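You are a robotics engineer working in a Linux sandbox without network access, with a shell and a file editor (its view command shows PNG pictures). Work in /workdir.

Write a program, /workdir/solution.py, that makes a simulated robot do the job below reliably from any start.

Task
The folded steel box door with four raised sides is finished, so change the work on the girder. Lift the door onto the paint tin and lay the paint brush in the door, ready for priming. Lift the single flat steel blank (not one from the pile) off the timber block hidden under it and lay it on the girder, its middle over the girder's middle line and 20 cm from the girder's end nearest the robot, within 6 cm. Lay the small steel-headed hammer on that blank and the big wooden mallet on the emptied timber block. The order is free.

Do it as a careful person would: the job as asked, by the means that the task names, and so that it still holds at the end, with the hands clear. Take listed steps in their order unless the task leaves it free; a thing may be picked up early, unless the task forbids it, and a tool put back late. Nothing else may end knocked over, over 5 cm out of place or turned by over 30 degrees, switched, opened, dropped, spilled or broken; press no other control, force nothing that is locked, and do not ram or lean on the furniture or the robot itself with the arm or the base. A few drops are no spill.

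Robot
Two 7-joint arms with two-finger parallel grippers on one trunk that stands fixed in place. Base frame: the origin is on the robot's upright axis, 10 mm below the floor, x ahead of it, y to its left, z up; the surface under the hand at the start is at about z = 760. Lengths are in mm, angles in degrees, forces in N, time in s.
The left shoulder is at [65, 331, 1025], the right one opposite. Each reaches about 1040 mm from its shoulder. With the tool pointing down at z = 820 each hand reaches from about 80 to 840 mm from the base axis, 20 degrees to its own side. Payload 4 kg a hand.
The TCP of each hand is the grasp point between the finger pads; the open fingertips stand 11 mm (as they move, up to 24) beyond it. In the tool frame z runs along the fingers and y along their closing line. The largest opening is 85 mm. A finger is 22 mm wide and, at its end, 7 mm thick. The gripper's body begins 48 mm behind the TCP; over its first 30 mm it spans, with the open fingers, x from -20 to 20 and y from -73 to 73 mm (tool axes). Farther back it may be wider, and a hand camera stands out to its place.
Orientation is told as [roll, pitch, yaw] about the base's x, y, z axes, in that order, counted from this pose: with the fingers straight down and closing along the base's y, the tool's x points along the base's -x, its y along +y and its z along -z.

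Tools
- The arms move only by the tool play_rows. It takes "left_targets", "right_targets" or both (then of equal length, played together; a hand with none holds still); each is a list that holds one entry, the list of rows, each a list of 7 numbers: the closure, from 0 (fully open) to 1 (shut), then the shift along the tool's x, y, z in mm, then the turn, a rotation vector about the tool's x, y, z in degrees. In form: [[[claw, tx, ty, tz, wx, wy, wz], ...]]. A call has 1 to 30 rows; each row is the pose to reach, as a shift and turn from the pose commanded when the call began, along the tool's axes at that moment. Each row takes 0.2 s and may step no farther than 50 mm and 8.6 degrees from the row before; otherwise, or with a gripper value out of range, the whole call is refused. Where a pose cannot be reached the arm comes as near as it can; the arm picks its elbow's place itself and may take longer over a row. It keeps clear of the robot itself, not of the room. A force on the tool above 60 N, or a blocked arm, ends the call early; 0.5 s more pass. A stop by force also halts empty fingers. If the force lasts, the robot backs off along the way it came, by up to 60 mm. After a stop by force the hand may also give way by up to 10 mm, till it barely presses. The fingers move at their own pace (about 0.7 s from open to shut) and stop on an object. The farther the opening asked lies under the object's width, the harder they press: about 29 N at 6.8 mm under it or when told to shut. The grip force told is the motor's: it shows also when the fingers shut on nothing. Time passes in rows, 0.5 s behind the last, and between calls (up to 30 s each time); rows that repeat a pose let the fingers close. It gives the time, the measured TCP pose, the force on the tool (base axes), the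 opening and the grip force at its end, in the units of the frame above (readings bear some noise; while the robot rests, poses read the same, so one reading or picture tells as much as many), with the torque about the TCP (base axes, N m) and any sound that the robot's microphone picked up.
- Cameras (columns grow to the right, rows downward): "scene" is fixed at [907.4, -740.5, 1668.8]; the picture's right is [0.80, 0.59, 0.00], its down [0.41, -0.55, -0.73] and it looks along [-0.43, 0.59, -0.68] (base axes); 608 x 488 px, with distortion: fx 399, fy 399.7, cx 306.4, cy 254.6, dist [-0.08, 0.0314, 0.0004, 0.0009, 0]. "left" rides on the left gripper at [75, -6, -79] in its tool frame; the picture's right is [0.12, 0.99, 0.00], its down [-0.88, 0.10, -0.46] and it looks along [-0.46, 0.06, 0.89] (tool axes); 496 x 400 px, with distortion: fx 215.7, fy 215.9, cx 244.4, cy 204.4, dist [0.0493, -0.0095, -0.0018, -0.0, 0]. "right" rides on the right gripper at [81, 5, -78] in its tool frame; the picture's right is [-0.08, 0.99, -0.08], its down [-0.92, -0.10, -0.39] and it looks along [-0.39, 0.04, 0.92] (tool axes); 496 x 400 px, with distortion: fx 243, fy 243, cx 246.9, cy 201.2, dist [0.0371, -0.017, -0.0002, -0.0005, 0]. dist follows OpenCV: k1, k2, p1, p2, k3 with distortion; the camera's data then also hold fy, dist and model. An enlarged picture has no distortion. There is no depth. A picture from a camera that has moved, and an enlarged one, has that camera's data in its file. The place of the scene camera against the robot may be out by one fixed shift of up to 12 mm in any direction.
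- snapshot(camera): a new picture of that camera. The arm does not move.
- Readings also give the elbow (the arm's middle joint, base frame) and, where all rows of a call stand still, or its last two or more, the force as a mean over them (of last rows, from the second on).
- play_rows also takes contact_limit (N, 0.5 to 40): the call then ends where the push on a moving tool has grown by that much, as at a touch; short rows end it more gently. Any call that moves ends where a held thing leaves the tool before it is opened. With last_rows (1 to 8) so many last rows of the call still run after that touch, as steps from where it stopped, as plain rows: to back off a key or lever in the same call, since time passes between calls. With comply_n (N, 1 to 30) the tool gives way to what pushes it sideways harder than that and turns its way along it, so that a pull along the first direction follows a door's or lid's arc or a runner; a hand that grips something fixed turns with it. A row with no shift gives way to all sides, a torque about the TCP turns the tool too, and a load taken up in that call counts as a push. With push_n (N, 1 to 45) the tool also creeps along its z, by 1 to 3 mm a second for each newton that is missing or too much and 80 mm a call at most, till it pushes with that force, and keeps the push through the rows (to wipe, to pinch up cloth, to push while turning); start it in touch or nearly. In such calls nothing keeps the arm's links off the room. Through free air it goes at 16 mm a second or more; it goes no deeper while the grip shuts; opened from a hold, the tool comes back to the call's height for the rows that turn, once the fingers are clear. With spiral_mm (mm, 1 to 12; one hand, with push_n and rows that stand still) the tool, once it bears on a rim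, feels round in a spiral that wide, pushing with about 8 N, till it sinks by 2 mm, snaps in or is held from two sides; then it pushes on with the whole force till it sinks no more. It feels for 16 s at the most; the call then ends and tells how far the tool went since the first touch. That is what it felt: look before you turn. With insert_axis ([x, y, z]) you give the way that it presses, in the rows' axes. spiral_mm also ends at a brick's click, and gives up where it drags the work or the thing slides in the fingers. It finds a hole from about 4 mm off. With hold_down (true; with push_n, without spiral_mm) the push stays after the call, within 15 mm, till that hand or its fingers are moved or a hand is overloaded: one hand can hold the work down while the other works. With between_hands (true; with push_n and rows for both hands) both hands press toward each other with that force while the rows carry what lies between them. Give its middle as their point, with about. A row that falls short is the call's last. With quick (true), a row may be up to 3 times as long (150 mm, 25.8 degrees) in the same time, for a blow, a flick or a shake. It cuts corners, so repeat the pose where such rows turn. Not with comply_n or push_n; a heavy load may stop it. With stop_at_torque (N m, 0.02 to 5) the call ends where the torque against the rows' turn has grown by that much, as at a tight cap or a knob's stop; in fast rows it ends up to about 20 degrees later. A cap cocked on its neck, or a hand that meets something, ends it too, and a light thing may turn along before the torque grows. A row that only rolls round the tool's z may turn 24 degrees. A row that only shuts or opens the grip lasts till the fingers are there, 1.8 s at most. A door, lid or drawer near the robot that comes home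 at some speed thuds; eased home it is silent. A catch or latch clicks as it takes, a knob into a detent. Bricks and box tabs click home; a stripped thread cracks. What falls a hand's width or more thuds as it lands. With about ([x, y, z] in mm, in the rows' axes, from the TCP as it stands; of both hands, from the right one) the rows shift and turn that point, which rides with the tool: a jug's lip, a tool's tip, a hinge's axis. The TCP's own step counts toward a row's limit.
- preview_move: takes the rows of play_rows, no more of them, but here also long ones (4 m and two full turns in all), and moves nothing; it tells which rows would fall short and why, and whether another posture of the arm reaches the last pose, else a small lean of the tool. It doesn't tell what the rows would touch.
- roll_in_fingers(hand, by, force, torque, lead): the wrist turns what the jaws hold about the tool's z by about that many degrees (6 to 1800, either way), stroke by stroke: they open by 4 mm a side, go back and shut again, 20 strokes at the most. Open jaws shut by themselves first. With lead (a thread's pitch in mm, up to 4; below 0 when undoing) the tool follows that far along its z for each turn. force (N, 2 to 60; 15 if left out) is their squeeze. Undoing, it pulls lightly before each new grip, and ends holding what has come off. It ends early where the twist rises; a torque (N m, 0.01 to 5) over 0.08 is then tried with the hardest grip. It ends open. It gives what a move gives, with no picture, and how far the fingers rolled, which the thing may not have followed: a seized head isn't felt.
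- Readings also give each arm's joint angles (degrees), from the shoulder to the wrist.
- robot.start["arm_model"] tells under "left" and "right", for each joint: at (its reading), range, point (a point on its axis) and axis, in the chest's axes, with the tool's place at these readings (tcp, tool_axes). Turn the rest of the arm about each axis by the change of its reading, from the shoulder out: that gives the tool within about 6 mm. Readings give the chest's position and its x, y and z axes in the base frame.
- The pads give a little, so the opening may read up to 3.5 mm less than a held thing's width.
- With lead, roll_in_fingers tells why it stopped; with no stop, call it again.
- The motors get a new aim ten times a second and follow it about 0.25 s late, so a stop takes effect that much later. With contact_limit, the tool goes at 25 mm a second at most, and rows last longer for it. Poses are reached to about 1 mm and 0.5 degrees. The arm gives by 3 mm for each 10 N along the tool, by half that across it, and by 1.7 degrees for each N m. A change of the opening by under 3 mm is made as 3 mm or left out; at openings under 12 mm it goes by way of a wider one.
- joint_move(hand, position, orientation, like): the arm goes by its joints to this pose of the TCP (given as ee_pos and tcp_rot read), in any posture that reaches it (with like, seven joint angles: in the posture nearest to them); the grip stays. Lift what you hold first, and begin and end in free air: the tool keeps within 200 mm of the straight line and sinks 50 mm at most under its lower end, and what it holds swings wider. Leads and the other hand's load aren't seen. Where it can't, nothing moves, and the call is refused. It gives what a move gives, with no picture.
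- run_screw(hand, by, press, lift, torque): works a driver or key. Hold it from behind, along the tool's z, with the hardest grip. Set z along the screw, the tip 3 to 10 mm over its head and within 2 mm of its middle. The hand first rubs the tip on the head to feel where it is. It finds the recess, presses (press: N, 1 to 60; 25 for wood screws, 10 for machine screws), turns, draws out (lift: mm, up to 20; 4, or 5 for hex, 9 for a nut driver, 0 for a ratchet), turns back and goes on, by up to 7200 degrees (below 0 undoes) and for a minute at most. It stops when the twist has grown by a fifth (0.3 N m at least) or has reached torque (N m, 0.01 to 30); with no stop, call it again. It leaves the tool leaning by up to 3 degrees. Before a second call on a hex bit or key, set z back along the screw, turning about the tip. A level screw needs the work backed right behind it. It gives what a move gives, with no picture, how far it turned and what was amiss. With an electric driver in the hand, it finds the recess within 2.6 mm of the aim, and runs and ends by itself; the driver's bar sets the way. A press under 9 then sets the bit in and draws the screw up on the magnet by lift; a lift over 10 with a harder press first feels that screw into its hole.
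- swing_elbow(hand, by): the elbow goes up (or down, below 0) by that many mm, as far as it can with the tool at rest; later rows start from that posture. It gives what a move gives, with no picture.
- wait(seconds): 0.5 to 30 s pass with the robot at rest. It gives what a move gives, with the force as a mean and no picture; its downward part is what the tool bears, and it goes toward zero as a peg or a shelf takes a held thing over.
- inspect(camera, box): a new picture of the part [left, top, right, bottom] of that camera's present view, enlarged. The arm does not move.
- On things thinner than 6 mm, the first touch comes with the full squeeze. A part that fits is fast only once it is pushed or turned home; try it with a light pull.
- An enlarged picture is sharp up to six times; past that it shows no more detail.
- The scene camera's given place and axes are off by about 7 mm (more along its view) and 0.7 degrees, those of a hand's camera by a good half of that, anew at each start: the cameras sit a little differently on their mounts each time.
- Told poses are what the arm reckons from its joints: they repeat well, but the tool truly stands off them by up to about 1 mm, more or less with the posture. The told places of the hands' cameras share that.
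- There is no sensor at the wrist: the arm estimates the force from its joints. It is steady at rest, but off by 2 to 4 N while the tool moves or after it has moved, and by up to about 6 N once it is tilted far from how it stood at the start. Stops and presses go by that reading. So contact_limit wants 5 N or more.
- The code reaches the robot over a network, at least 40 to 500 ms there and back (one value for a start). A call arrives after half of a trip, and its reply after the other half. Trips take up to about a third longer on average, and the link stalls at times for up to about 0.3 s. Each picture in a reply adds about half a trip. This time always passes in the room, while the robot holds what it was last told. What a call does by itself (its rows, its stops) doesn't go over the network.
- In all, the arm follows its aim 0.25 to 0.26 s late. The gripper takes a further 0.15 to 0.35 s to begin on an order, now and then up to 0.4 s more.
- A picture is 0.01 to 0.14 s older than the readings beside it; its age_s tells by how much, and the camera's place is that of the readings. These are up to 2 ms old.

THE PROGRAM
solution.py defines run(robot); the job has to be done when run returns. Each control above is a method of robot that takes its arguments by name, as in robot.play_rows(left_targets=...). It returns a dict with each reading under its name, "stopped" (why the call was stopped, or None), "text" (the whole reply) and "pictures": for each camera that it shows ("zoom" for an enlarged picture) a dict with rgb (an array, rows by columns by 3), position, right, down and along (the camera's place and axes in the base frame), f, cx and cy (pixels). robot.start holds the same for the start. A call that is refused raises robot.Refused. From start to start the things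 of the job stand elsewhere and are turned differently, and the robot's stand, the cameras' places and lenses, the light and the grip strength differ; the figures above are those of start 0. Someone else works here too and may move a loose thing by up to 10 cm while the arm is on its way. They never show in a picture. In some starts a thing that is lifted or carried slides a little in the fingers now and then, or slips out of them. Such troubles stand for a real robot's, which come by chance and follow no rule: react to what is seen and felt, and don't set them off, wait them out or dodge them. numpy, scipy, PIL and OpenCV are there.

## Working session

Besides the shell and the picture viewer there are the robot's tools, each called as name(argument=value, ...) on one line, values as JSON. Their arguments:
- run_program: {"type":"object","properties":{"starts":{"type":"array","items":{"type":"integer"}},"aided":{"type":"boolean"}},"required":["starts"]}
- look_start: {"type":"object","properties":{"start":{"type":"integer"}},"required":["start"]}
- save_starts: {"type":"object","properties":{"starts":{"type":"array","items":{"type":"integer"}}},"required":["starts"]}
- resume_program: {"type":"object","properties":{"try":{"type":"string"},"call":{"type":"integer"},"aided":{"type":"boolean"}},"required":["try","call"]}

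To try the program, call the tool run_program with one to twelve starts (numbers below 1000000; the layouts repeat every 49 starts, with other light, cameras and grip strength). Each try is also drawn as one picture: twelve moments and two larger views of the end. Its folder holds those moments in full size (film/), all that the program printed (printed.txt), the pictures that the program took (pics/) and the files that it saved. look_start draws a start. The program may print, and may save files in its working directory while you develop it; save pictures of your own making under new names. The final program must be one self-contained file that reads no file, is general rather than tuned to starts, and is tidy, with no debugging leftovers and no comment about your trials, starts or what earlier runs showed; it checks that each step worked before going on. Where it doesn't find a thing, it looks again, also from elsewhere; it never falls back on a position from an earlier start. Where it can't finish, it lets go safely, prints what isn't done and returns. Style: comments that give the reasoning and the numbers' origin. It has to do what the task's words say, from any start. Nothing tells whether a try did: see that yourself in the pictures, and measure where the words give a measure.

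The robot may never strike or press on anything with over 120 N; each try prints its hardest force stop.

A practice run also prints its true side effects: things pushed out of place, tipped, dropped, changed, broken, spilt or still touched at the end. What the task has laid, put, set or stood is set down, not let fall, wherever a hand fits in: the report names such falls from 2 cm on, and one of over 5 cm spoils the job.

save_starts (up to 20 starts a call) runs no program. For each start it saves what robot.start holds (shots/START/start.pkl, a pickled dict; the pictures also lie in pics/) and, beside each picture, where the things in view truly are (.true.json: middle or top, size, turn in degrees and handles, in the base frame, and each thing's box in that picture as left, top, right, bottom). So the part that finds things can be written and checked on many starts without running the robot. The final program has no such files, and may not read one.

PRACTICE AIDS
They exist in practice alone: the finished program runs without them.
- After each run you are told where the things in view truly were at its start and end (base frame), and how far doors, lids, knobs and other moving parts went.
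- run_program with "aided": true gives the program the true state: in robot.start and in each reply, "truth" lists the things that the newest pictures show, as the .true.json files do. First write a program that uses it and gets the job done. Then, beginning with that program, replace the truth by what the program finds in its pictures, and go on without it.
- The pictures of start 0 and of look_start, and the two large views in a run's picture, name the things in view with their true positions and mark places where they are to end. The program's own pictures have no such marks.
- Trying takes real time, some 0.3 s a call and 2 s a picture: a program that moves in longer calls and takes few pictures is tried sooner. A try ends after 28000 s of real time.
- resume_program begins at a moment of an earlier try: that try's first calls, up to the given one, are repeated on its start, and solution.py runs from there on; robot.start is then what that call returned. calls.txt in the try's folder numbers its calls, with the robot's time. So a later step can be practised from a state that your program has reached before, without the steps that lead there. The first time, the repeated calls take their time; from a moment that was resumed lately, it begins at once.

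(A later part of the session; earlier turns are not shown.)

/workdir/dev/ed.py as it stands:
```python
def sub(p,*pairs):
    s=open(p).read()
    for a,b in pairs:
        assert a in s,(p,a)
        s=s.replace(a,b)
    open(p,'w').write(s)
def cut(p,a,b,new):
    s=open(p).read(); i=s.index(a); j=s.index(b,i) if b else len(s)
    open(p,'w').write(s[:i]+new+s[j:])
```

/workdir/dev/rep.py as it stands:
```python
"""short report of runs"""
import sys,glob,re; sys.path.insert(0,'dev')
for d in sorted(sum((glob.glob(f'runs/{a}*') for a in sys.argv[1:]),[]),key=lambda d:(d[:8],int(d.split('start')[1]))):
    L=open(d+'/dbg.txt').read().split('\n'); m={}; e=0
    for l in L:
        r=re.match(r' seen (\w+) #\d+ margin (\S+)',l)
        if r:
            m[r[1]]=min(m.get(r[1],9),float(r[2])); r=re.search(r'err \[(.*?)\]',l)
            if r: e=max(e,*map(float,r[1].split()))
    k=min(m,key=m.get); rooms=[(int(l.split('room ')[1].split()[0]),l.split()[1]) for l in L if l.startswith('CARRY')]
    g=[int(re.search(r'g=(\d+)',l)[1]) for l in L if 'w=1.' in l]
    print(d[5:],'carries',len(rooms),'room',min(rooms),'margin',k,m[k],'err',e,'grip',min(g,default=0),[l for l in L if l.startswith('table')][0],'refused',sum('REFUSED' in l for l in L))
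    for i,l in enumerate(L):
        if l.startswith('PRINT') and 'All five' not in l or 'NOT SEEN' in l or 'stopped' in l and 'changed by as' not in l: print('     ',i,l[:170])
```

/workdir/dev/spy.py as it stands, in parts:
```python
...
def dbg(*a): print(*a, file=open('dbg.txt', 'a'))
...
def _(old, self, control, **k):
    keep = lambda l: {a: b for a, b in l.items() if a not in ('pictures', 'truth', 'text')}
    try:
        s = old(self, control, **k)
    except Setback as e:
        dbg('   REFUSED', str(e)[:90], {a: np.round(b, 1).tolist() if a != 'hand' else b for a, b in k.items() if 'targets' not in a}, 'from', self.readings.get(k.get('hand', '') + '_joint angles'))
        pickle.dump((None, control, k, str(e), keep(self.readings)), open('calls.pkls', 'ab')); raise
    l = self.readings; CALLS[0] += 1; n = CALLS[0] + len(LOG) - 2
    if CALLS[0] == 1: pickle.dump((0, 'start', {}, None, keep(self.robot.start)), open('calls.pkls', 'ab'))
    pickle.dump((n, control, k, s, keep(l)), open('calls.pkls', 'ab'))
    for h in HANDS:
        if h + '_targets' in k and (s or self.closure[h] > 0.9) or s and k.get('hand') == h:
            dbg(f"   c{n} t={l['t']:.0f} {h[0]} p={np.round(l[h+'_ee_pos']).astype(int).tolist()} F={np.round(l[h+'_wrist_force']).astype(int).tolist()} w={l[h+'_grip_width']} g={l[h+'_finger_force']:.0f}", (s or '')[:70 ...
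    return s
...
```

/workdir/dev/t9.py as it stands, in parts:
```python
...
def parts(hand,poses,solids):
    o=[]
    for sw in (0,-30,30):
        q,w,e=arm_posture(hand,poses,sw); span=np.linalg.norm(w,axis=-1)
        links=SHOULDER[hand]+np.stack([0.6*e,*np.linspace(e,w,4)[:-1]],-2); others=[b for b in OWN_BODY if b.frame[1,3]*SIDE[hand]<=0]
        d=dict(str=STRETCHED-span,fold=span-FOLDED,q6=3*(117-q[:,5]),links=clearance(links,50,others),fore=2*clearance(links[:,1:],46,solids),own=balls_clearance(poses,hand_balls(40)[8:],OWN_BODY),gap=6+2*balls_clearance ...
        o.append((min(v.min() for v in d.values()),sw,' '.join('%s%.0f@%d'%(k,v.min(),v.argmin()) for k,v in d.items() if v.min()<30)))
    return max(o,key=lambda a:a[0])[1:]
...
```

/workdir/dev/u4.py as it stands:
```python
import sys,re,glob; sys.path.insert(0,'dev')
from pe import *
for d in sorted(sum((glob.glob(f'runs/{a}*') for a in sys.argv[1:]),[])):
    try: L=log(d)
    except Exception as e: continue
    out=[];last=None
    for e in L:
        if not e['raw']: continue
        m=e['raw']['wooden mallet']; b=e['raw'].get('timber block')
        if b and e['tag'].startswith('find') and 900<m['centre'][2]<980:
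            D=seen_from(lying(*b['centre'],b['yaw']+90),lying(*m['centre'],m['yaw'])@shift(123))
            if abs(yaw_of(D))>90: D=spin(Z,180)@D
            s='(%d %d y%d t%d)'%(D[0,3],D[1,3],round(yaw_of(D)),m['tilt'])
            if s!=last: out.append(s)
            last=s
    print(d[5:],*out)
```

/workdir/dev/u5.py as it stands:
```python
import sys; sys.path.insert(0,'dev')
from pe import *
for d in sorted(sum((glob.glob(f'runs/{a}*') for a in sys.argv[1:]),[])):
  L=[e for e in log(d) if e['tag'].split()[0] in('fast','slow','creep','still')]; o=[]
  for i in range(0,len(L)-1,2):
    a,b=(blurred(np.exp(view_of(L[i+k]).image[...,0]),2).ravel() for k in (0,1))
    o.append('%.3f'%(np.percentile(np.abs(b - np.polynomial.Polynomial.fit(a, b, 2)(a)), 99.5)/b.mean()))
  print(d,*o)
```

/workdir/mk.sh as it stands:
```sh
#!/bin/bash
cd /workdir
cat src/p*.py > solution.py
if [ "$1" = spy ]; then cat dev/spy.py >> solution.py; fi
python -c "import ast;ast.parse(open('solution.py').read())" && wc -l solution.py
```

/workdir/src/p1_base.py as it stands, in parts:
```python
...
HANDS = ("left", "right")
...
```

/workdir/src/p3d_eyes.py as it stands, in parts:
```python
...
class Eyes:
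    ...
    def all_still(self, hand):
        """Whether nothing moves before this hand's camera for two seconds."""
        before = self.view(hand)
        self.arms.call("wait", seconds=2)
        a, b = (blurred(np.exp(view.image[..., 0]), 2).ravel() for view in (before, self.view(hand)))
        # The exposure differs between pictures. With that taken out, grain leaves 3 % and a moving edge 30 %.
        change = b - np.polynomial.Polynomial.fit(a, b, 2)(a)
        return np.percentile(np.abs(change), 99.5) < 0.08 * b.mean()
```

```bash
cd /workdir && export OMP_NUM_THREADS=1 && python - <<'E'
import sys; sys.path.insert(0,'dev')
from ed import *
sub('dev/spy.py',('''    for h in HANDS:
        if h + '_targets' in k and''','''    for key in l:
        if 'leant' in key or 'sound' in key or 'heard' in key: dbg('PRINT !!', n, key, l[key])
    for h in HANDS:
        if h + '_targets' in k and'''))
sub('dev/t9.py',('*np.linspace(e,w,4)[:-1]','*[e+s*(w-e) for s in (0,.35,.6,.75,.88)]'))
sub('dev/rep.py',("'NOT SEEN' in l","'NOT SEEN' in l or 'still False' in l"))
E
./mk.sh spy; nohup python dev/t9.py $(seq 0 48) > /tmp/t9.txt 2>&1 &
sleep 100; cat /tmp/t9.txt
```

```text
1819 solution.py
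```

run_program(starts=[111,112,114,115,116,119,120,121,123,149], aided=true)

```text
start 111: the program ran to its end; ended at 593 s after 216 calls; force stops 0; side effects: none; picture: runs/025_start111/film.png
truly, at the start (base frame, mm): folded box door middle [713.0, 41.0, 919.0], turned -94.0 degrees; paint tin middle [739.0, -402.0, 821.0], turned 42.0 degrees; paint brush middle [378.0, 42.0, 750.0], turned -47.0 degrees; sheet metal blank middle [638.0, 426.0, 919.0], turned -94.0 degrees; steel girder middle [1347.0, 4.0, 830.0], turned -94.0 degrees; ball-pein hammer middle [395.0, -491.0, 753.0], turned 83.0 degrees; wooden mallet middle [437.0, 499.0, 773.0], turned -96.0 degrees; timber block middle [638.0, 426.0, 830.0], turned -94.0 degrees; lock end hem of the folded box door middle [546.0, 52.0, 960.0], turned to 172.0 degrees (shut 0.0, open 90.0); lock end flange of the folded box door middle [545.0, 52.0, 942.0], turned to 90.0 degrees (shut 0.0, open 90.0); right side hem of the folded box door middle [705.0, -96.0, 960.0], turned to 172.0 degrees (shut 0.0, open 90.0); lock end hem of the seventh blank middle [418.0, 440.0, 919.0], turned to 0.0 degrees (shut 0.0, open 90.0); lock end flange of the seventh blank middle [447.0, 439.0, 919.0], turned to 0.0 degrees (shut 0.0, open 90.0); right side hem of the seventh blank middle [626.0, 236.0, 919.0], turned to 0.0 degrees (shut 0.0, open 90.0); right side flange of the folded box door middle [705.0, -97.0, 942.0], turned to 90.0 degrees (shut 0.0, open 90.0); right side flange of the seventh blank middle [628.0, 265.0, 919.0], turned to 0.0 degrees (shut 0.0, open 90.0)
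truly, at the end (base frame, mm): folded box door middle [741.0, -405.0, 900.0], turned -110.0 degrees; paint brush middle [741.0, -404.0, 909.0], turned 9.0 degrees; sheet metal blank middle [748.0, 36.0, 919.0], turned -93.0 degrees; steel girder middle [1347.0, 4.0, 830.0], turned -94.0 degrees; ball-pein hammer middle [736.0, 54.0, 931.0], turned -154.0 degrees; wooden mallet middle [548.0, 432.0, 938.0], turned -4.0 degrees; timber block middle [638.0, 426.0, 830.0], turned -94.0 degrees; lock end hem of the folded box door middle [584.0, -347.0, 941.0], turned to 172.0 degrees (shut 0.0, open 90.0); lock end flange of the folded box door middle [583.0, -346.0, 923.0], turned to 90.0 degrees (shut 0.0, open 90.0); right side hem of the folded box door middle [694.0, -534.0, 941.0], turned to 172.0 degrees (shut 0.0, open 90.0); right side flange of the folded box door middle [693.0, -535.0, 923.0], turned to 90.0 degrees (shut 0.0, open 90.0)
truly, parts that move: lock end hem of the folded box door turns from 0 (shut) to 90 (open) degrees: 172 at the start, 172 to 172 on the way, 172 at the end; lock end flange of the folded box door turns from 0 (shut) to 90 (open) degrees: 90 at the start, 90 to 90 on the way, 90 at the end; right side hem of the folded box door turns from 0 (shut) to 90 (open) degrees: 172 at the start, 172 to 172 on the way, 172 at the end; lock end hem of the seventh blank turns from 0 (shut) to 90 (open) degrees: 0 at the start, 0 to 0 on the way, -0 at the end; lock end flange of the seventh blank turns from 0 (shut) to 90 (open) degrees: 0 at the start, 0 to 0 on the way, -0 at the end; right side hem of the seventh blank turns from 0 (shut) to 90 (open) degrees: 0 at the start, 0 to 0 on the way, -0 at the end; right side flange of the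 folded box door turns from 0 (shut) to 90 (open) degrees: 90 at the start, 90 to 90 on the way, 90 at the end; right side flange of the seventh blank turns from 0 (shut) to 90 (open) degrees: 0 at the start, 0 to 0 on the way, 0 at the end
All five things are seen in their places.

start 112: the program ran to its end; ended at 610 s after 223 calls; force stops 0; side effects: none; picture: runs/025_start112/film.png
truly, at the start (base frame, mm): folded box door middle [775.0, -5.0, 922.0], turned -89.0 degrees; paint tin middle [819.0, -366.0, 823.0], turned -164.0 degrees; paint brush middle [358.0, -227.0, 752.0], turned 25.0 degrees; sheet metal blank middle [668.0, 373.0, 922.0], turned -89.0 degrees; steel girder middle [1410.0, 10.0, 833.0], turned -89.0 degrees; ball-pein hammer middle [497.0, -430.0, 756.0], turned 152.0 degrees; wooden mallet middle [359.0, 54.0, 776.0], turned 73.0 degrees; timber block middle [668.0, 373.0, 833.0], turned -89.0 degrees; lock end hem of the folded box door middle [607.0, -8.0, 962.0], turned to 172.0 degrees (shut 0.0, open 90.0); lock end flange of the folded box door middle [606.0, -8.0, 944.0], turned to 90.0 degrees (shut 0.0, open 90.0); lock end hem of the seventh blank middle [447.0, 369.0, 922.0], turned to 0.0 degrees (shut 0.0, open 90.0); lock end flange of the seventh blank middle [476.0, 369.0, 922.0], turned to 0.0 degrees (shut 0.0, open 90.0); right side hem of the seventh blank middle [671.0, 182.0, 922.0], turned to 0.0 degrees (shut 0.0, open 90.0); right side flange of the seventh blank middle [671.0, 211.0, 922.0], turned to 0.0 degrees (shut 0.0, open 90.0); right side hem of the folded box door middle [777.0, -143.0, 962.0], turned to 172.0 degrees (shut 0.0, open 90.0); right side flange of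 the folded box door middle [777.0, -144.0, 944.0], turned to 90.0 degrees (shut 0.0, open 90.0)
truly, at the end (base frame, mm): folded box door middle [820.0, -366.0, 903.0], turned -89.0 degrees; paint tin middle [819.0, -366.0, 823.0], turned -164.0 degrees; paint brush middle [780.0, -368.0, 912.0], turned -134.0 degrees; sheet metal blank middle [815.0, -7.0, 922.0], turned -89.0 degrees; steel girder middle [1410.0, 10.0, 833.0], turned -89.0 degrees; ball-pein hammer middle [827.0, -11.0, 934.0], turned 151.0 degrees; wooden mallet middle [578.0, 370.0, 941.0], turned 1.0 degrees; timber block middle [668.0, 373.0, 833.0], turned -89.0 degrees; lock end hem of the folded box door middle [652.0, -368.0, 943.0], turned to 172.0 degrees (shut 0.0, open 90.0); lock end flange of the folded box door middle [651.0, -368.0, 925.0], turned to 90.0 degrees (shut 0.0, open 90.0)
truly, parts that move: lock end hem of the folded box door turns from 0 (shut) to 90 (open) degrees: 172 at the start, 172 to 172 on the way, 172 at the end; lock end flange of the folded box door turns from 0 (shut) to 90 (open) degrees: 90 at the start, 90 to 90 on the way, 90 at the end; lock end hem of the seventh blank turns from 0 (shut) to 90 (open) degrees: 0 at the start, 0 to 0 on the way, -0 at the end; lock end flange of the seventh blank turns from 0 (shut) to 90 (open) degrees: 0 at the start, 0 to 0 on the way, -0 at the end; right side hem of the seventh blank turns from 0 (shut) to 90 (open) degrees: 0 at the start, 0 to 0 on the way, -0 at the end; right side flange of the seventh blank turns from 0 (shut) to 90 (open) degrees: 0 at the start, 0 to 0 on the way, 0 at the end; right side hem of the folded box door turns from 0 (shut) to 90 (open) degrees: 172 at the start, 172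 to 172 on the way, 172 at the end; right side flange of the folded box door turns from 0 (shut) to 90 (open) degrees: 90 at the start, 90 to 90 on the way, 90 at the end
All five things are seen in their places.

start 114: the program ran to its end; ended at 712 s after 255 calls; force stops 0; side effects: none; picture: runs/025_start114/film.png
truly, at the start (base frame, mm): folded box door middle [668.0, 34.0, 928.0], turned -84.0 degrees; paint tin middle [659.0, -343.0, 830.0], turned -24.0 degrees; paint brush middle [354.0, 6.0, 759.0], turned 1.0 degrees; sheet metal blank middle [527.0, 402.0, 928.0], turned -84.0 degrees; steel girder middle [1298.0, 107.0, 839.0], turned -84.0 degrees; ball-pein hammer middle [380.0, -312.0, 762.0], turned -11.0 degrees; wooden mallet middle [290.0, 262.0, 782.0], turned -98.0 degrees; timber block middle [527.0, 402.0, 839.0], turned -84.0 degrees; lock end hem of the folded box door middle [500.0, 16.0, 968.0], turned to 172.0 degrees (shut 0.0, open 90.0); lock end flange of the folded box door middle [500.0, 16.0, 951.0], turned to 90.0 degrees (shut 0.0, open 90.0); lock end hem of the seventh blank middle [307.0, 378.0, 928.0], turned to 0.0 degrees (shut 0.0, open 90.0); lock end flange of the seventh blank middle [336.0, 381.0, 928.0], turned to 0.0 degrees (shut 0.0, open 90.0); right side hem of the seventh blank middle [548.0, 212.0, 928.0], turned to 0.0 degrees (shut 0.0, open 90.0); right side flange of the seventh blank middle [544.0, 241.0, 928.0], turned to 0.0 degrees (shut 0.0, open 90.0); right side hem of the folded box door middle [683.0, -103.0, 968.0], turned to 172.0 degrees (shut 0.0, open 90.0); right side flange of the folded box door middle [683.0, -103.0, 951.0], turned to 90.0 degrees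 (shut 0.0, open 90.0)
truly, at the end (base frame, mm): folded box door middle [661.0, -343.0, 909.0], turned -92.0 degrees; paint tin middle [659.0, -343.0, 830.0], turned -24.0 degrees; paint brush middle [659.0, -342.0, 918.0], turned 133.0 degrees; sheet metal blank middle [708.0, 47.0, 928.0], turned -111.0 degrees; steel girder middle [1298.0, 107.0, 839.0], turned -84.0 degrees; ball-pein hammer middle [690.0, 30.0, 940.0], turned 156.0 degrees; wooden mallet middle [453.0, 391.0, 949.0], turned 7.0 degrees; timber block middle [527.0, 402.0, 839.0], turned -84.0 degrees; lock end hem of the folded box door middle [492.0, -338.0, 949.0], turned to 172.0 degrees (shut 0.0, open 90.0); lock end flange of the folded box door middle [492.0, -338.0, 932.0], turned to 90.0 degrees (shut 0.0, open 90.0); right side hem of the folded box door middle [657.0, -480.0, 949.0], turned to 172.1 degrees (shut 0.0, open 90.0); right side flange of the folded box door middle [657.0, -481.0, 932.0], turned to 89.9 degrees (shut 0.0, open 90.0)
truly, parts that move: lock end hem of the folded box door turns from 0 (shut) to 90 (open) degrees: 172 at the start, 172 to 172 on the way, 172 at the end; lock end flange of the folded box door turns from 0 (shut) to 90 (open) degrees: 90 at the start, 90 to 90 on the way, 90 at the end; lock end hem of the seventh blank turns from 0 (shut) to 90 (open) degrees: 0 at the start, 0 to 0 on the way, -0 at the end; lock end flange of the seventh blank turns from 0 (shut) to 90 (open) degrees: 0 at the start, 0 to 0 on the way, -0 at the end; right side hem of the seventh blank turns from 0 (shut) to 90 (open) degrees: 0 at the start, 0 to 0 on the way, -0 at the end; right side flange of the seventh blank turns from 0 (shut) to 90 (open) degrees: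 0 at the start, 0 to 0 on the way, 0 at the end; right side hem of the folded box door turns from 0 (shut) to 90 (open) degrees: 172 at the start, 172 to 172.1 on the way, 172.1 at the end; right side flange of the folded box door turns from 0 (shut) to 90 (open) degrees: 90 at the start, 89.9 to 90 on the way, 89.9 at the end
All five things are seen in their places.

start 115: the program ran to its end; ended at 679 s after 231 calls; force stops 0; side effects: none; picture: runs/025_start115/film.png
truly, at the start (base frame, mm): folded box door middle [695.0, 190.0, 919.0], turned -91.0 degrees; paint tin middle [693.0, -190.0, 820.0], turned -110.0 degrees; paint brush middle [363.0, 139.0, 750.0], turned 14.0 degrees; sheet metal blank middle [605.0, 572.0, 919.0], turned -91.0 degrees; steel girder middle [1330.0, 178.0, 830.0], turned -91.0 degrees; ball-pein hammer middle [350.0, -106.0, 753.0], turned -100.0 degrees; wooden mallet middle [376.0, 501.0, 773.0], turned -96.0 degrees; timber block middle [605.0, 572.0, 830.0], turned -91.0 degrees; lock end hem of the folded box door middle [527.0, 195.0, 959.0], turned to 172.0 degrees (shut 0.0, open 90.0); lock end flange of the folded box door middle [526.0, 195.0, 941.0], turned to 90.0 degrees (shut 0.0, open 90.0); right side hem of the folded box door middle [692.0, 53.0, 959.0], turned to 172.0 degrees (shut 0.0, open 90.0); right side flange of the folded box door middle [692.0, 52.0, 942.0], turned to 90.0 degrees (shut 0.0, open 90.0); lock end hem of the seventh blank middle [384.0, 578.0, 919.0], turned to 0.0 degrees (shut 0.0, open 90.0); lock end flange of the seventh blank middle [413.0, 577.0, 919.0], turned to 0.0 degrees (shut 0.0, open 90.0); right side hem of the seventh blank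 middle [600.0, 382.0, 919.0], turned to 0.0 degrees (shut 0.0, open 90.0); right side flange of the seventh blank middle [601.0, 411.0, 919.0], turned to 0.0 degrees (shut 0.0, open 90.0)
truly, at the end (base frame, mm): folded box door middle [694.0, -190.0, 900.0], turned -100.0 degrees; paint tin middle [693.0, -190.0, 820.0], turned -110.0 degrees; paint brush middle [693.0, -191.0, 909.0], turned 5.0 degrees; sheet metal blank middle [723.0, 185.0, 919.0], turned -98.0 degrees; steel girder middle [1330.0, 178.0, 830.0], turned -91.0 degrees; ball-pein hammer middle [711.0, 203.0, 931.0], turned -31.0 degrees; wooden mallet middle [528.0, 572.0, 940.0], turned -1.0 degrees; timber block middle [605.0, 572.0, 830.0], turned -91.0 degrees; lock end hem of the seventh blank middle [505.0, 217.0, 919.0], turned to -0.0 degrees (shut 0.0, open 90.0); lock end flange of the seventh blank middle [534.0, 213.0, 919.0], turned to -0.0 degrees (shut 0.0, open 90.0); right side hem of the folded box door middle [672.0, -326.0, 940.0], turned to 172.1 degrees (shut 0.0, open 90.0)
truly, parts that move: lock end hem of the folded box door turns from 0 (shut) to 90 (open) degrees: 172 at the start, 172 to 172 on the way, 172 at the end; lock end flange of the folded box door turns from 0 (shut) to 90 (open) degrees: 90 at the start, 90 to 90 on the way, 90 at the end; right side hem of the folded box door turns from 0 (shut) to 90 (open) degrees: 172 at the start, 172 to 172.1 on the way, 172.1 at the end; right side flange of the folded box door turns from 0 (shut) to 90 (open) degrees: 90 at the start, 89.9 to 90 on the way, 89.9 at the end; lock end hem of the seventh blank turns from 0 (shut) to 90 (open) degrees: 0 at the start, 0 to 0 on the way, -0 at the end; lock end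 flange of the seventh blank turns from 0 (shut) to 90 (open) degrees: 0 at the start, 0 to 0 on the way, -0 at the end; right side hem of the seventh blank turns from 0 (shut) to 90 (open) degrees: 0 at the start, 0 to 0 on the way, -0 at the end; right side flange of the seventh blank turns from 0 (shut) to 90 (open) degrees: 0 at the start, 0 to 0 on the way, -0 at the end
All five things are seen in their places.

start 116: the program ran to its end; ended at 586 s after 219 calls; force stops 0; side effects: none; picture: runs/025_start116/film.png
truly, at the start (base frame, mm): folded box door middle [706.0, -20.0, 931.0], turned -92.0 degrees; paint tin middle [668.0, -480.0, 832.0], turned 51.0 degrees; paint brush middle [401.0, -76.0, 762.0], turned -49.0 degrees; sheet metal blank middle [619.0, 362.0, 931.0], turned -92.0 degrees; steel girder middle [1341.0, -38.0, 842.0], turned -92.0 degrees; ball-pein hammer middle [392.0, -438.0, 765.0], turned 89.0 degrees; wooden mallet middle [337.0, 329.0, 785.0], turned -106.0 degrees; timber block middle [619.0, 362.0, 842.0], turned -92.0 degrees; lock end hem of the folded box door middle [538.0, -15.0, 971.0], turned to 172.0 degrees (shut 0.0, open 90.0); lock end flange of the folded box door middle [537.0, -15.0, 954.0], turned to 90.0 degrees (shut 0.0, open 90.0); right side hem of the folded box door middle [702.0, -158.0, 971.0], turned to 172.0 degrees (shut 0.0, open 90.0); right side flange of the folded box door middle [701.0, -159.0, 954.0], turned to 90.0 degrees (shut 0.0, open 90.0); lock end hem of the seventh blank middle [398.0, 370.0, 931.0], turned to 0.0 degrees (shut 0.0, open 90.0); lock end flange of the seventh blank middle [427.0, 369.0, 931.0], turned to 0.0 degrees (shut 0.0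, open 90.0); right side hem of the seventh blank middle [612.0, 172.0, 931.0], turned to 0.0 degrees (shut 0.0, open 90.0); right side flange of the seventh blank middle [613.0, 201.0, 931.0], turned to 0.0 degrees (shut 0.0, open 90.0)
truly, at the end (base frame, mm): folded box door middle [668.0, -482.0, 912.0], turned -140.0 degrees; paint brush middle [668.0, -482.0, 921.0], turned -51.0 degrees; sheet metal blank middle [734.0, -22.0, 931.0], turned -89.0 degrees; steel girder middle [1341.0, -38.0, 842.0], turned -92.0 degrees; ball-pein hammer middle [731.0, -21.0, 943.0], turned 163.0 degrees; wooden mallet middle [531.0, 365.0, 950.0], turned -2.0 degrees; timber block middle [619.0, 362.0, 842.0], turned -92.0 degrees; right side hem of the folded box door middle [562.0, -570.0, 952.0], turned to 172.0 degrees (shut 0.0, open 90.0); right side flange of the folded box door middle [562.0, -571.0, 935.0], turned to 90.0 degrees (shut 0.0, open 90.0); lock end hem of the folded box door middle [560.0, -353.0, 952.0], turned to 172.0 degrees (shut 0.0, open 90.0); lock end flange of the folded box door middle [560.0, -352.0, 935.0], turned to 90.0 degrees (shut 0.0, open 90.0)
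truly, parts that move: lock end hem of the folded box door turns from 0 (shut) to 90 (open) degrees: 172 at the start, 172 to 172 on the way, 172 at the end; lock end flange of the folded box door turns from 0 (shut) to 90 (open) degrees: 90 at the start, 90 to 90 on the way, 90 at the end; right side hem of the folded box door turns from 0 (shut) to 90 (open) degrees: 172 at the start, 172 to 172 on the way, 172 at the end; right side flange of the folded box door turns from 0 (shut) to 90 (open) degrees: 90 at the start, 90 to 90 on the way, 90 at the end; lock end hem of the seventh blank turns from 0 (shut) to 90 (open) degrees: 0 at the start, 0 to 0 on the way, -0 at the end; lock end flange of the seventh blank turns from 0 (shut) to 90 (open) degrees: 0 at the start, 0 to 0 on the way, -0 at the end; right side hem of the seventh blank turns from 0 (shut) to 90 (open) degrees: 0 at the start, 0 to 0 on the way, -0 at the end; right side flange of the seventh blank turns from 0 (shut) to 90 (open) degrees: 0 at the start, 0 to 0 on the way, -0 at the end
All five things are seen in their places.

start 119: the program ran to its end; ended at 764 s after 268 calls; force stops 0; side effects: none; picture: runs/025_start119/film.png
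truly, at the start (base frame, mm): folded box door middle [790.0, -13.0, 933.0], turned -87.0 degrees; paint tin middle [784.0, -495.0, 834.0], turned 121.0 degrees; paint brush middle [373.0, -238.0, 764.0], turned -128.0 degrees; sheet metal blank middle [673.0, 362.0, 933.0], turned -87.0 degrees; steel girder middle [1424.0, 19.0, 844.0], turned -87.0 degrees; ball-pein hammer middle [500.0, -423.0, 767.0], turned 176.0 degrees; wooden mallet middle [372.0, 271.0, 787.0], turned -67.0 degrees; timber block middle [673.0, 362.0, 844.0], turned -87.0 degrees; lock end hem of the seventh blank middle [452.0, 352.0, 933.0], turned to 0.0 degrees (shut 0.0, open 90.0); lock end hem of the folded box door middle [622.0, -21.0, 973.0], turned to 172.0 degrees (shut 0.0, open 90.0); lock end flange of the seventh blank middle [482.0, 353.0, 933.0], turned to 0.0 degrees (shut 0.0, open 90.0); lock end flange of the folded box door middle [621.0, -21.0, 955.0], turned to 90.0 degrees (shut 0.0, open 90.0); right side hem of the seventh blank middle [682.0, 171.0, 933.0], turned to 0.0 degrees (shut 0.0, open 90.0); right side flange of the seventh blank middle [680.0, 201.0, 933.0], turned to 0.0 degrees (shut 0.0, open 90.0)
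truly, at the end (base frame, mm): folded box door middle [781.0, -497.0, 914.0], turned -118.0 degrees; paint tin middle [784.0, -495.0, 834.0], turned 121.0 degrees; paint brush middle [779.0, -498.0, 923.0], turned -163.0 degrees; sheet metal blank middle [828.0, -7.0, 933.0], turned -82.0 degrees; steel girder middle [1424.0, 19.0, 844.0], turned -87.0 degrees; ball-pein hammer middle [804.0, 1.0, 945.0], turned -28.0 degrees; wooden mallet middle [585.0, 357.0, 952.0], turned 2.0 degrees; timber block middle [673.0, 362.0, 844.0], turned -87.0 degrees; lock end hem of the folded box door middle [633.0, -417.0, 954.0], turned to 172.0 degrees (shut 0.0, open 90.0); lock end flange of the folded box door middle [632.0, -416.0, 936.0], turned to 90.0 degrees (shut 0.0, open 90.0); right side hem of the folded box door middle [715.0, -618.0, 954.0], turned to 172.1 degrees (shut 0.0, open 90.0)
truly, parts that move: lock end hem of the seventh blank turns from 0 (shut) to 90 (open) degrees: 0 at the start, 0 to 0 on the way, -0 at the end; lock end hem of the folded box door turns from 0 (shut) to 90 (open) degrees: 172 at the start, 172 to 172 on the way, 172 at the end; lock end flange of the seventh blank turns from 0 (shut) to 90 (open) degrees: 0 at the start, 0 to 0 on the way, -0 at the end; lock end flange of the folded box door turns from 0 (shut) to 90 (open) degrees: 90 at the start, 90 to 90 on the way, 90 at the end; right side hem of the seventh blank turns from 0 (shut) to 90 (open) degrees: 0 at the start, 0 to 0 on the way, 0 at the end; right side flange of the seventh blank turns from 0 (shut) to 90 (open) degrees: 0 at the start, 0 to 0 on the way, 0 at the end; left side flange of the seventh blank turns from 0 (shut) to 90 (open) degrees: -0 at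 the start, -0 to -0 on the way, 0 at the end; left side hem of the seventh blank turns from 0 (shut) to 90 (open) degrees: -0 at the start, -0 to -0 on the way, -0 at the end
While moving the brush: the brush is no longer where it was seen.
All five things are seen in their places.

start 120: the program ran to its end; ended at 748 s after 248 calls; force stops 0; side effects: none; picture: runs/025_start120/film.png
truly, at the start (base frame, mm): folded box door middle [735.0, 66.0, 918.0], turned -83.0 degrees; paint tin middle [911.0, -352.0, 819.0], turned -22.0 degrees; paint brush middle [541.0, -149.0, 748.0], turned 106.0 degrees; sheet metal blank middle [592.0, 431.0, 918.0], turned -83.0 degrees; steel girder middle [1365.0, 141.0, 829.0], turned -83.0 degrees; ball-pein hammer middle [475.0, -420.0, 752.0], turned -16.0 degrees; wooden mallet middle [328.0, 269.0, 772.0], turned -70.0 degrees; timber block middle [592.0, 431.0, 829.0], turned -83.0 degrees; lock end hem of the folded box door middle [568.0, 47.0, 958.0], turned to 172.0 degrees (shut 0.0, open 90.0); lock end flange of the folded box door middle [567.0, 46.0, 940.0], turned to 90.0 degrees (shut 0.0, open 90.0); right side hem of the seventh blank middle [614.0, 242.0, 918.0], turned to 0.0 degrees (shut 0.0, open 90.0); right side flange of the seventh blank middle [611.0, 271.0, 918.0], turned to 0.0 degrees (shut 0.0, open 90.0); lock end flange of the seventh blank middle [402.0, 410.0, 918.0], turned to 0.0 degrees (shut 0.0, open 90.0); lock end hem of the seventh blank middle [373.0, 406.0, 918.0], turned to 0.0 degrees (shut 0.0, open 90.0); left side hem of the folded box door middle [719.0, 202.0, 958.0], turned to 172.0 degrees (shut 0.0, open 90.0); left side flange of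 the folded box door middle [719.0, 203.0, 940.0], turned to 90.0 degrees (shut 0.0, open 90.0)
truly, at the end (base frame, mm): folded box door middle [908.0, -353.0, 899.0], turned -106.0 degrees; paint brush middle [908.0, -353.0, 908.0], turned 29.0 degrees; sheet metal blank middle [768.0, 68.0, 918.0], turned -71.0 degrees; steel girder middle [1365.0, 141.0, 829.0], turned -83.0 degrees; ball-pein hammer middle [757.0, 57.0, 930.0], turned 142.0 degrees; wooden mallet middle [505.0, 419.0, 937.0], turned 7.0 degrees; timber block middle [592.0, 431.0, 829.0], turned -83.0 degrees
truly, parts that move: lock end hem of the folded box door turns from 0 (shut) to 90 (open) degrees: 172 at the start, 172 to 172 on the way, 172 at the end; lock end flange of the folded box door turns from 0 (shut) to 90 (open) degrees: 90 at the start, 90 to 90 on the way, 90 at the end; right side hem of the seventh blank turns from 0 (shut) to 90 (open) degrees: 0 at the start, 0 to 0 on the way, -0 at the end; right side flange of the seventh blank turns from 0 (shut) to 90 (open) degrees: 0 at the start, 0 to 0 on the way, -0 at the end; lock end flange of the seventh blank turns from 0 (shut) to 90 (open) degrees: 0 at the start, 0 to 0 on the way, -0 at the end; lock end hem of the seventh blank turns from 0 (shut) to 90 (open) degrees: 0 at the start, 0 to 0 on the way, -0 at the end; left side hem of the folded box door turns from 0 (shut) to 90 (open) degrees: 172 at the start, 172 to 172.1 on the way, 172.1 at the end; left side flange of the folded box door turns from 0 (shut) to 90 (open) degrees: 90 at the start, 90 to 90 on the way, 90 at the end
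All five things are seen in their places.

start 121: the program ran to its end; ended at 614 s after 219 calls; force stops 0; side effects: none; picture: runs/025_start121/film.png
truly, at the start (base frame, mm): folded box door middle [701.0, 117.0, 937.0], turned -86.0 degrees; paint tin middle [762.0, -428.0, 838.0], turned -52.0 degrees; paint brush middle [345.0, 38.0, 768.0], turned -56.0 degrees; sheet metal blank middle [577.0, 490.0, 937.0], turned -86.0 degrees; steel girder middle [1334.0, 161.0, 848.0], turned -86.0 degrees; ball-pein hammer middle [396.0, -311.0, 771.0], turned -69.0 degrees; wooden mallet middle [536.0, 318.0, 791.0], turned 179.0 degrees; timber block middle [577.0, 490.0, 848.0], turned -86.0 degrees; lock end hem of the folded box door middle [533.0, 106.0, 977.0], turned to 172.0 degrees (shut 0.0, open 90.0); lock end flange of the folded box door middle [532.0, 106.0, 960.0], turned to 90.0 degrees (shut 0.0, open 90.0); lock end hem of the seventh blank middle [356.0, 476.0, 937.0], turned to 0.0 degrees (shut 0.0, open 90.0); lock end flange of the seventh blank middle [386.0, 478.0, 937.0], turned to 0.0 degrees (shut 0.0, open 90.0); right side hem of the seventh blank middle [589.0, 300.0, 937.0], turned to 0.0 degrees (shut 0.0, open 90.0); right side flange of the seventh blank middle [587.0, 329.0, 937.0], turned to 0.0 degrees (shut 0.0, open 90.0); left side hem of the folded box door middle [692.0, 254.0, 977.0], turned to 172.0 degrees (shut 0.0, open 90.0); left side flange of the folded box door middle [692.0, 255.0, 960.0], turned to 90.0 degrees (shut 0.0, open 90.0)
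truly, at the end (base frame, mm): folded box door middle [762.0, -429.0, 918.0], turned -134.0 degrees; paint tin middle [762.0, -428.0, 838.0], turned -52.0 degrees; paint brush middle [762.0, -429.0, 927.0], turned -74.0 degrees; sheet metal blank middle [743.0, 119.0, 937.0], turned -75.0 degrees; steel girder middle [1334.0, 161.0, 848.0], turned -86.0 degrees; ball-pein hammer middle [747.0, 133.0, 949.0], turned -27.0 degrees; wooden mallet middle [485.0, 485.0, 956.0], turned 3.0 degrees; timber block middle [577.0, 490.0, 848.0], turned -86.0 degrees; right side hem of the folded box door middle [666.0, -528.0, 958.0], turned to 172.1 degrees (shut 0.0, open 90.0); right side flange of the folded box door middle [666.0, -528.0, 941.0], turned to 90.0 degrees (shut 0.0, open 90.0); lock end hem of the folded box door middle [642.0, -312.0, 958.0], turned to 172.0 degrees (shut 0.0, open 90.0); lock end flange of the folded box door middle [641.0, -311.0, 941.0], turned to 90.0 degrees (shut 0.0, open 90.0)
truly, parts that move: lock end hem of the folded box door turns from 0 (shut) to 90 (open) degrees: 172 at the start, 172 to 172 on the way, 172 at the end; lock end flange of the folded box door turns from 0 (shut) to 90 (open) degrees: 90 at the start, 90 to 90 on the way, 90 at the end; lock end hem of the seventh blank turns from 0 (shut) to 90 (open) degrees: 0 at the start, 0 to 0 on the way, -0 at the end; lock end flange of the seventh blank turns from 0 (shut) to 90 (open) degrees: 0 at the start, 0 to 0 on the way, 0 at the end; right side hem of the seventh blank turns from 0 (shut) to 90 (open) degrees: 0 at the start, 0 to 0 on the way, -0 at the end; right side flange of the seventh blank turns from 0 (shut) to 90 (open) degrees: 0 at the start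, 0 to 0 on the way, 0 at the end; left side hem of the folded box door turns from 0 (shut) to 90 (open) degrees: 172 at the start, 172 to 172.1 on the way, 172.1 at the end; left side flange of the folded box door turns from 0 (shut) to 90 (open) degrees: 90 at the start, 90 to 90 on the way, 90 at the end
All five things are seen in their places.

start 123: the program ran to its end; ended at 580 s after 219 calls; force stops 0; side effects: none; picture: runs/025_start123/film.png
truly, at the start (base frame, mm): folded box door middle [688.0, 49.0, 933.0], turned -84.0 degrees; paint tin middle [777.0, -507.0, 835.0], turned 60.0 degrees; paint brush middle [490.0, -217.0, 764.0], turned 112.0 degrees; sheet metal blank middle [548.0, 415.0, 933.0], turned -84.0 degrees; steel girder middle [1319.0, 121.0, 844.0], turned -84.0 degrees; ball-pein hammer middle [363.0, -429.0, 767.0], turned -77.0 degrees; wooden mallet middle [319.0, 310.0, 788.0], turned -80.0 degrees; timber block middle [548.0, 415.0, 844.0], turned -84.0 degrees; lock end hem of the folded box door middle [521.0, 31.0, 974.0], turned to 172.0 degrees (shut 0.0, open 90.0); lock end flange of the folded box door middle [520.0, 31.0, 956.0], turned to 90.0 degrees (shut 0.0, open 90.0); right side hem of the seventh blank middle [568.0, 226.0, 933.0], turned to 0.0 degrees (shut 0.0, open 90.0); right side flange of the seventh blank middle [565.0, 255.0, 933.0], turned to 0.0 degrees (shut 0.0, open 90.0); right side hem of the folded box door middle [703.0, -88.0, 974.0], turned to 172.0 degrees (shut 0.0, open 90.0); right side flange of the folded box door middle [703.0, -89.0, 956.0], turned to 90.0 degrees (shut 0.0, open 90.0); lock end hem of the seventh blank middle [328.0, 392.0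, 933.0], turned to 0.0 degrees (shut 0.0, open 90.0); lock end flange of the seventh blank middle [357.0, 395.0, 933.0], turned to 0.0 degrees (shut 0.0, open 90.0)
truly, at the end (base frame, mm): folded box door middle [774.0, -507.0, 914.0], turned -115.0 degrees; paint brush middle [774.0, -506.0, 923.0], turned 21.0 degrees; sheet metal blank middle [736.0, 70.0, 933.0], turned -99.0 degrees; steel girder middle [1319.0, 121.0, 844.0], turned -84.0 degrees; ball-pein hammer middle [740.0, 75.0, 946.0], turned -54.0 degrees; wooden mallet middle [460.0, 406.0, 953.0], turned 6.0 degrees; timber block middle [548.0, 415.0, 844.0], turned -84.0 degrees; lock end hem of the folded box door middle [622.0, -435.0, 955.0], turned to 172.0 degrees (shut 0.0, open 90.0); lock end flange of the folded box door middle [622.0, -435.0, 937.0], turned to 90.0 degrees (shut 0.0, open 90.0); right side hem of the folded box door middle [715.0, -632.0, 955.0], turned to 172.1 degrees (shut 0.0, open 90.0)
truly, parts that move: lock end hem of the folded box door turns from 0 (shut) to 90 (open) degrees: 172 at the start, 172 to 172 on the way, 172 at the end; lock end flange of the folded box door turns from 0 (shut) to 90 (open) degrees: 90 at the start, 90 to 90 on the way, 90 at the end; right side hem of the seventh blank turns from 0 (shut) to 90 (open) degrees: 0 at the start, 0 to 0 on the way, -0 at the end; right side flange of the seventh blank turns from 0 (shut) to 90 (open) degrees: 0 at the start, 0 to 0 on the way, 0 at the end; right side hem of the folded box door turns from 0 (shut) to 90 (open) degrees: 172 at the start, 172 to 172.1 on the way, 172.1 at the end; right side flange of the folded box door turns from 0 (shut) to 90 (open) degrees: 90 at the start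, 90 to 90 on the way, 90 at the end; lock end hem of the seventh blank turns from 0 (shut) to 90 (open) degrees: 0 at the start, 0 to 0 on the way, -0 at the end; lock end flange of the seventh blank turns from 0 (shut) to 90 (open) degrees: 0 at the start, 0 to 0 on the way, 0 at the end
All five things are seen in their places.

start 149: the program ran to its end; ended at 556 s after 214 calls; force stops 0; side effects: none; picture: runs/025_start149/film.png
truly, at the start (base frame, mm): folded box door middle [624.0, -62.0, 937.0], turned -96.0 degrees; paint tin middle [715.0, -453.0, 839.0], turned 170.0 degrees; paint brush middle [274.0, -87.0, 768.0], turned 79.0 degrees; sheet metal blank middle [565.0, 326.0, 937.0], turned -96.0 degrees; steel girder middle [1256.0, -126.0, 848.0], turned -96.0 degrees; ball-pein hammer middle [460.0, -447.0, 771.0], turned 68.0 degrees; wooden mallet middle [327.0, 260.0, 791.0], turned -96.0 degrees; timber block middle [565.0, 326.0, 848.0], turned -96.0 degrees; right side hem of the seventh blank middle [545.0, 137.0, 937.0], turned to 0.0 degrees (shut 0.0, open 90.0); right side flange of the seventh blank middle [548.0, 166.0, 937.0], turned to 0.0 degrees (shut 0.0, open 90.0); lock end hem of the folded box door middle [457.0, -44.0, 978.0], turned to 172.0 degrees (shut 0.0, open 90.0); lock end flange of the folded box door middle [456.0, -44.0, 960.0], turned to 90.0 degrees (shut 0.0, open 90.0); left side hem of the folded box door middle [639.0, 75.0, 978.0], turned to 172.0 degrees (shut 0.0, open 90.0); left side flange of the folded box door middle [639.0, 76.0, 960.0], turned to 90.0 degrees (shut 0.0, open 90.0); right side hem of the folded box door middle [610.0, -199.0, 978.0], turned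 to 172.0 degrees (shut 0.0, open 90.0); right side flange of the folded box door middle [610.0, -200.0, 960.0], turned to 90.0 degrees (shut 0.0, open 90.0)
truly, at the end (base frame, mm): folded box door middle [716.0, -453.0, 918.0], turned -96.0 degrees; paint tin middle [715.0, -453.0, 839.0], turned 170.0 degrees; paint brush middle [715.0, -453.0, 927.0], turned 114.0 degrees; sheet metal blank middle [681.0, -54.0, 937.0], turned -108.0 degrees; steel girder middle [1256.0, -126.0, 848.0], turned -96.0 degrees; ball-pein hammer middle [669.0, -74.0, 949.0], turned 24.0 degrees; wooden mallet middle [477.0, 337.0, 957.0], turned -7.0 degrees; timber block middle [565.0, 326.0, 848.0], turned -96.0 degrees; lock end hem of the folded box door middle [549.0, -434.0, 959.0], turned to 172.0 degrees (shut 0.0, open 90.0); lock end flange of the folded box door middle [548.0, -434.0, 941.0], turned to 90.0 degrees (shut 0.0, open 90.0); right side hem of the folded box door middle [701.0, -590.0, 959.0], turned to 172.0 degrees (shut 0.0, open 90.0); right side flange of the folded box door middle [701.0, -591.0, 941.0], turned to 90.0 degrees (shut 0.0, open 90.0)
truly, parts that move: right side hem of the seventh blank turns from 0 (shut) to 90 (open) degrees: 0 at the start, 0 to 0 on the way, -0 at the end; right side flange of the seventh blank turns from 0 (shut) to 90 (open) degrees: 0 at the start, 0 to 0 on the way, -0 at the end; lock end hem of the folded box door turns from 0 (shut) to 90 (open) degrees: 172 at the start, 172 to 172 on the way, 172 at the end; lock end flange of the folded box door turns from 0 (shut) to 90 (open) degrees: 90 at the start, 90 to 90 on the way, 90 at the end; left side hem of the folded box door turns from 0 (shut) to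 90 (open) degrees: 172 at the start, 172 to 172 on the way, 172 at the end; left side flange of the folded box door turns from 0 (shut) to 90 (open) degrees: 90 at the start, 90 to 90 on the way, 90 at the end; right side hem of the folded box door turns from 0 (shut) to 90 (open) degrees: 172 at the start, 172 to 172 on the way, 172 at the end; right side flange of the folded box door turns from 0 (shut) to 90 (open) degrees: 90 at the start, 90 to 90 on the way, 90 at the end
All five things are seen in their places.
```

```bash
cd /workdir && export OMP_NUM_THREADS=1; python dev/rep.py 025; python dev/u5.py 025; python dev/u4.py 025
```

```text
025_start111 carries 5 room (37, 'blank') margin tin 0.13 err 5.0 grip 27 table 742.0 742.0 refused 0
025_start112 carries 5 room (28, 'brush') margin mallet 0.19 err 3.0 grip 19 table 743.3 744.0 refused 0
025_start114 carries 6 room (21, 'blank') margin girder 0.15 err 4.0 grip 34 table 750.5 751.0 refused 0
      87   still False
      89   still False
025_start115 carries 5 room (25, 'blank') margin blank 0.1 err 4.0 grip 32 table 743.8 741.0 refused 0
      78   still False
      80   still False
025_start116 carries 5 room (30, 'blank') margin tin 0.16 err 2.0 grip 17 table 753.3 753.0 refused 1
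025_start119 carries 7 room (29, 'door') margin tin 0.09 err 6.0 grip 31 table 754.9 755.0 refused 1
      11 PRINT While moving the brush: the brush is no longer where it was seen.
025_start120 carries 6 room (27, 'blank') margin tin 0.12 err 6.0 grip 21 table 741.1 740.0 refused 0
025_start121 carries 5 room (21, 'mallet') margin mallet 0.11 err 5.0 grip 35 table 758.7 759.0 refused 0
025_start123 carries 5 room (23, 'door') margin tin 0.09 err 3.0 grip 29 table 755.7 756.0 refused 1
025_start149 carries 5 room (14, 'blank') margin tin 0.12 err 2.0 grip 20 table 760.4 760.0 refused 1
runs/025_start111 0.024
runs/025_start112 0.033
runs/025_start114 0.274 0.285 0.037
runs/025_start115 0.383 0.378 0.020
runs/025_start116 0.035
runs/025_start119 0.058
runs/025_start120 0.026
runs/025_start121 0.022
runs/025_start123 0.015
runs/025_start149 0.015
025_start111 (32 0 y0 t11)
025_start112 (32 -1 y0 t11)
025_start114 (48 -1 y1 t10)
025_start115 (46 -1 y0 t10)
025_start116 (34 0 y0 t11)
025_start119 (34 -2 y-1 t11)
025_start120 (35 -1 y0 t11)
025_start121 (30 0 y-1 t11)
025_start123 (34 0 y0 t11)
025_start149 (34 0 y-1 t11)
```

```bash
cd /workdir && export OMP_NUM_THREADS=1; sed -i 's/< 0.08 \* b.mean()/< 0.12 * b.mean()/; s/grain leaves 3 % and a moving edge 30 %/grain leaves 4 % and a moving edge 30 %/' src/p3d_eyes.py; grep -c . /tmp/t9.txt; grep -A2 -E "blank r(-[0-9]+|[0-9]|1[0-6]) " /tmp/t9.txt | cut -c1-170
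```

```text
0
```

View /workdir/runs/025_start114/film.png

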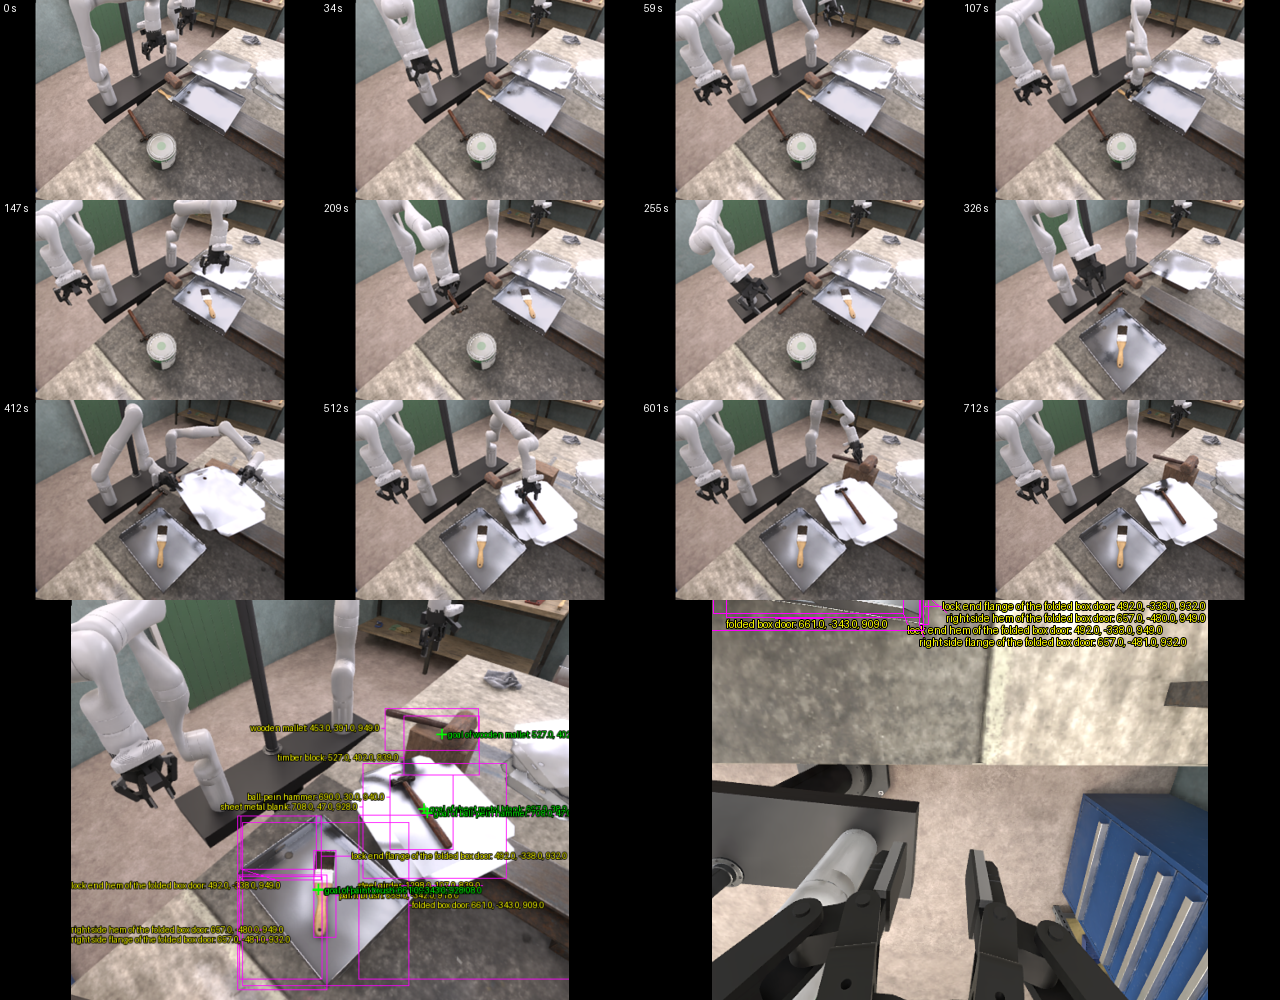

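```bash
cd /workdir && ./mk.sh spy; pgrep -af t9.py; ls -la /tmp/t9.txt
```

```text
1819 solution.py
-rw-r--r-- 1 agent agent 0 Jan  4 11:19 /tmp/t9.txt
```

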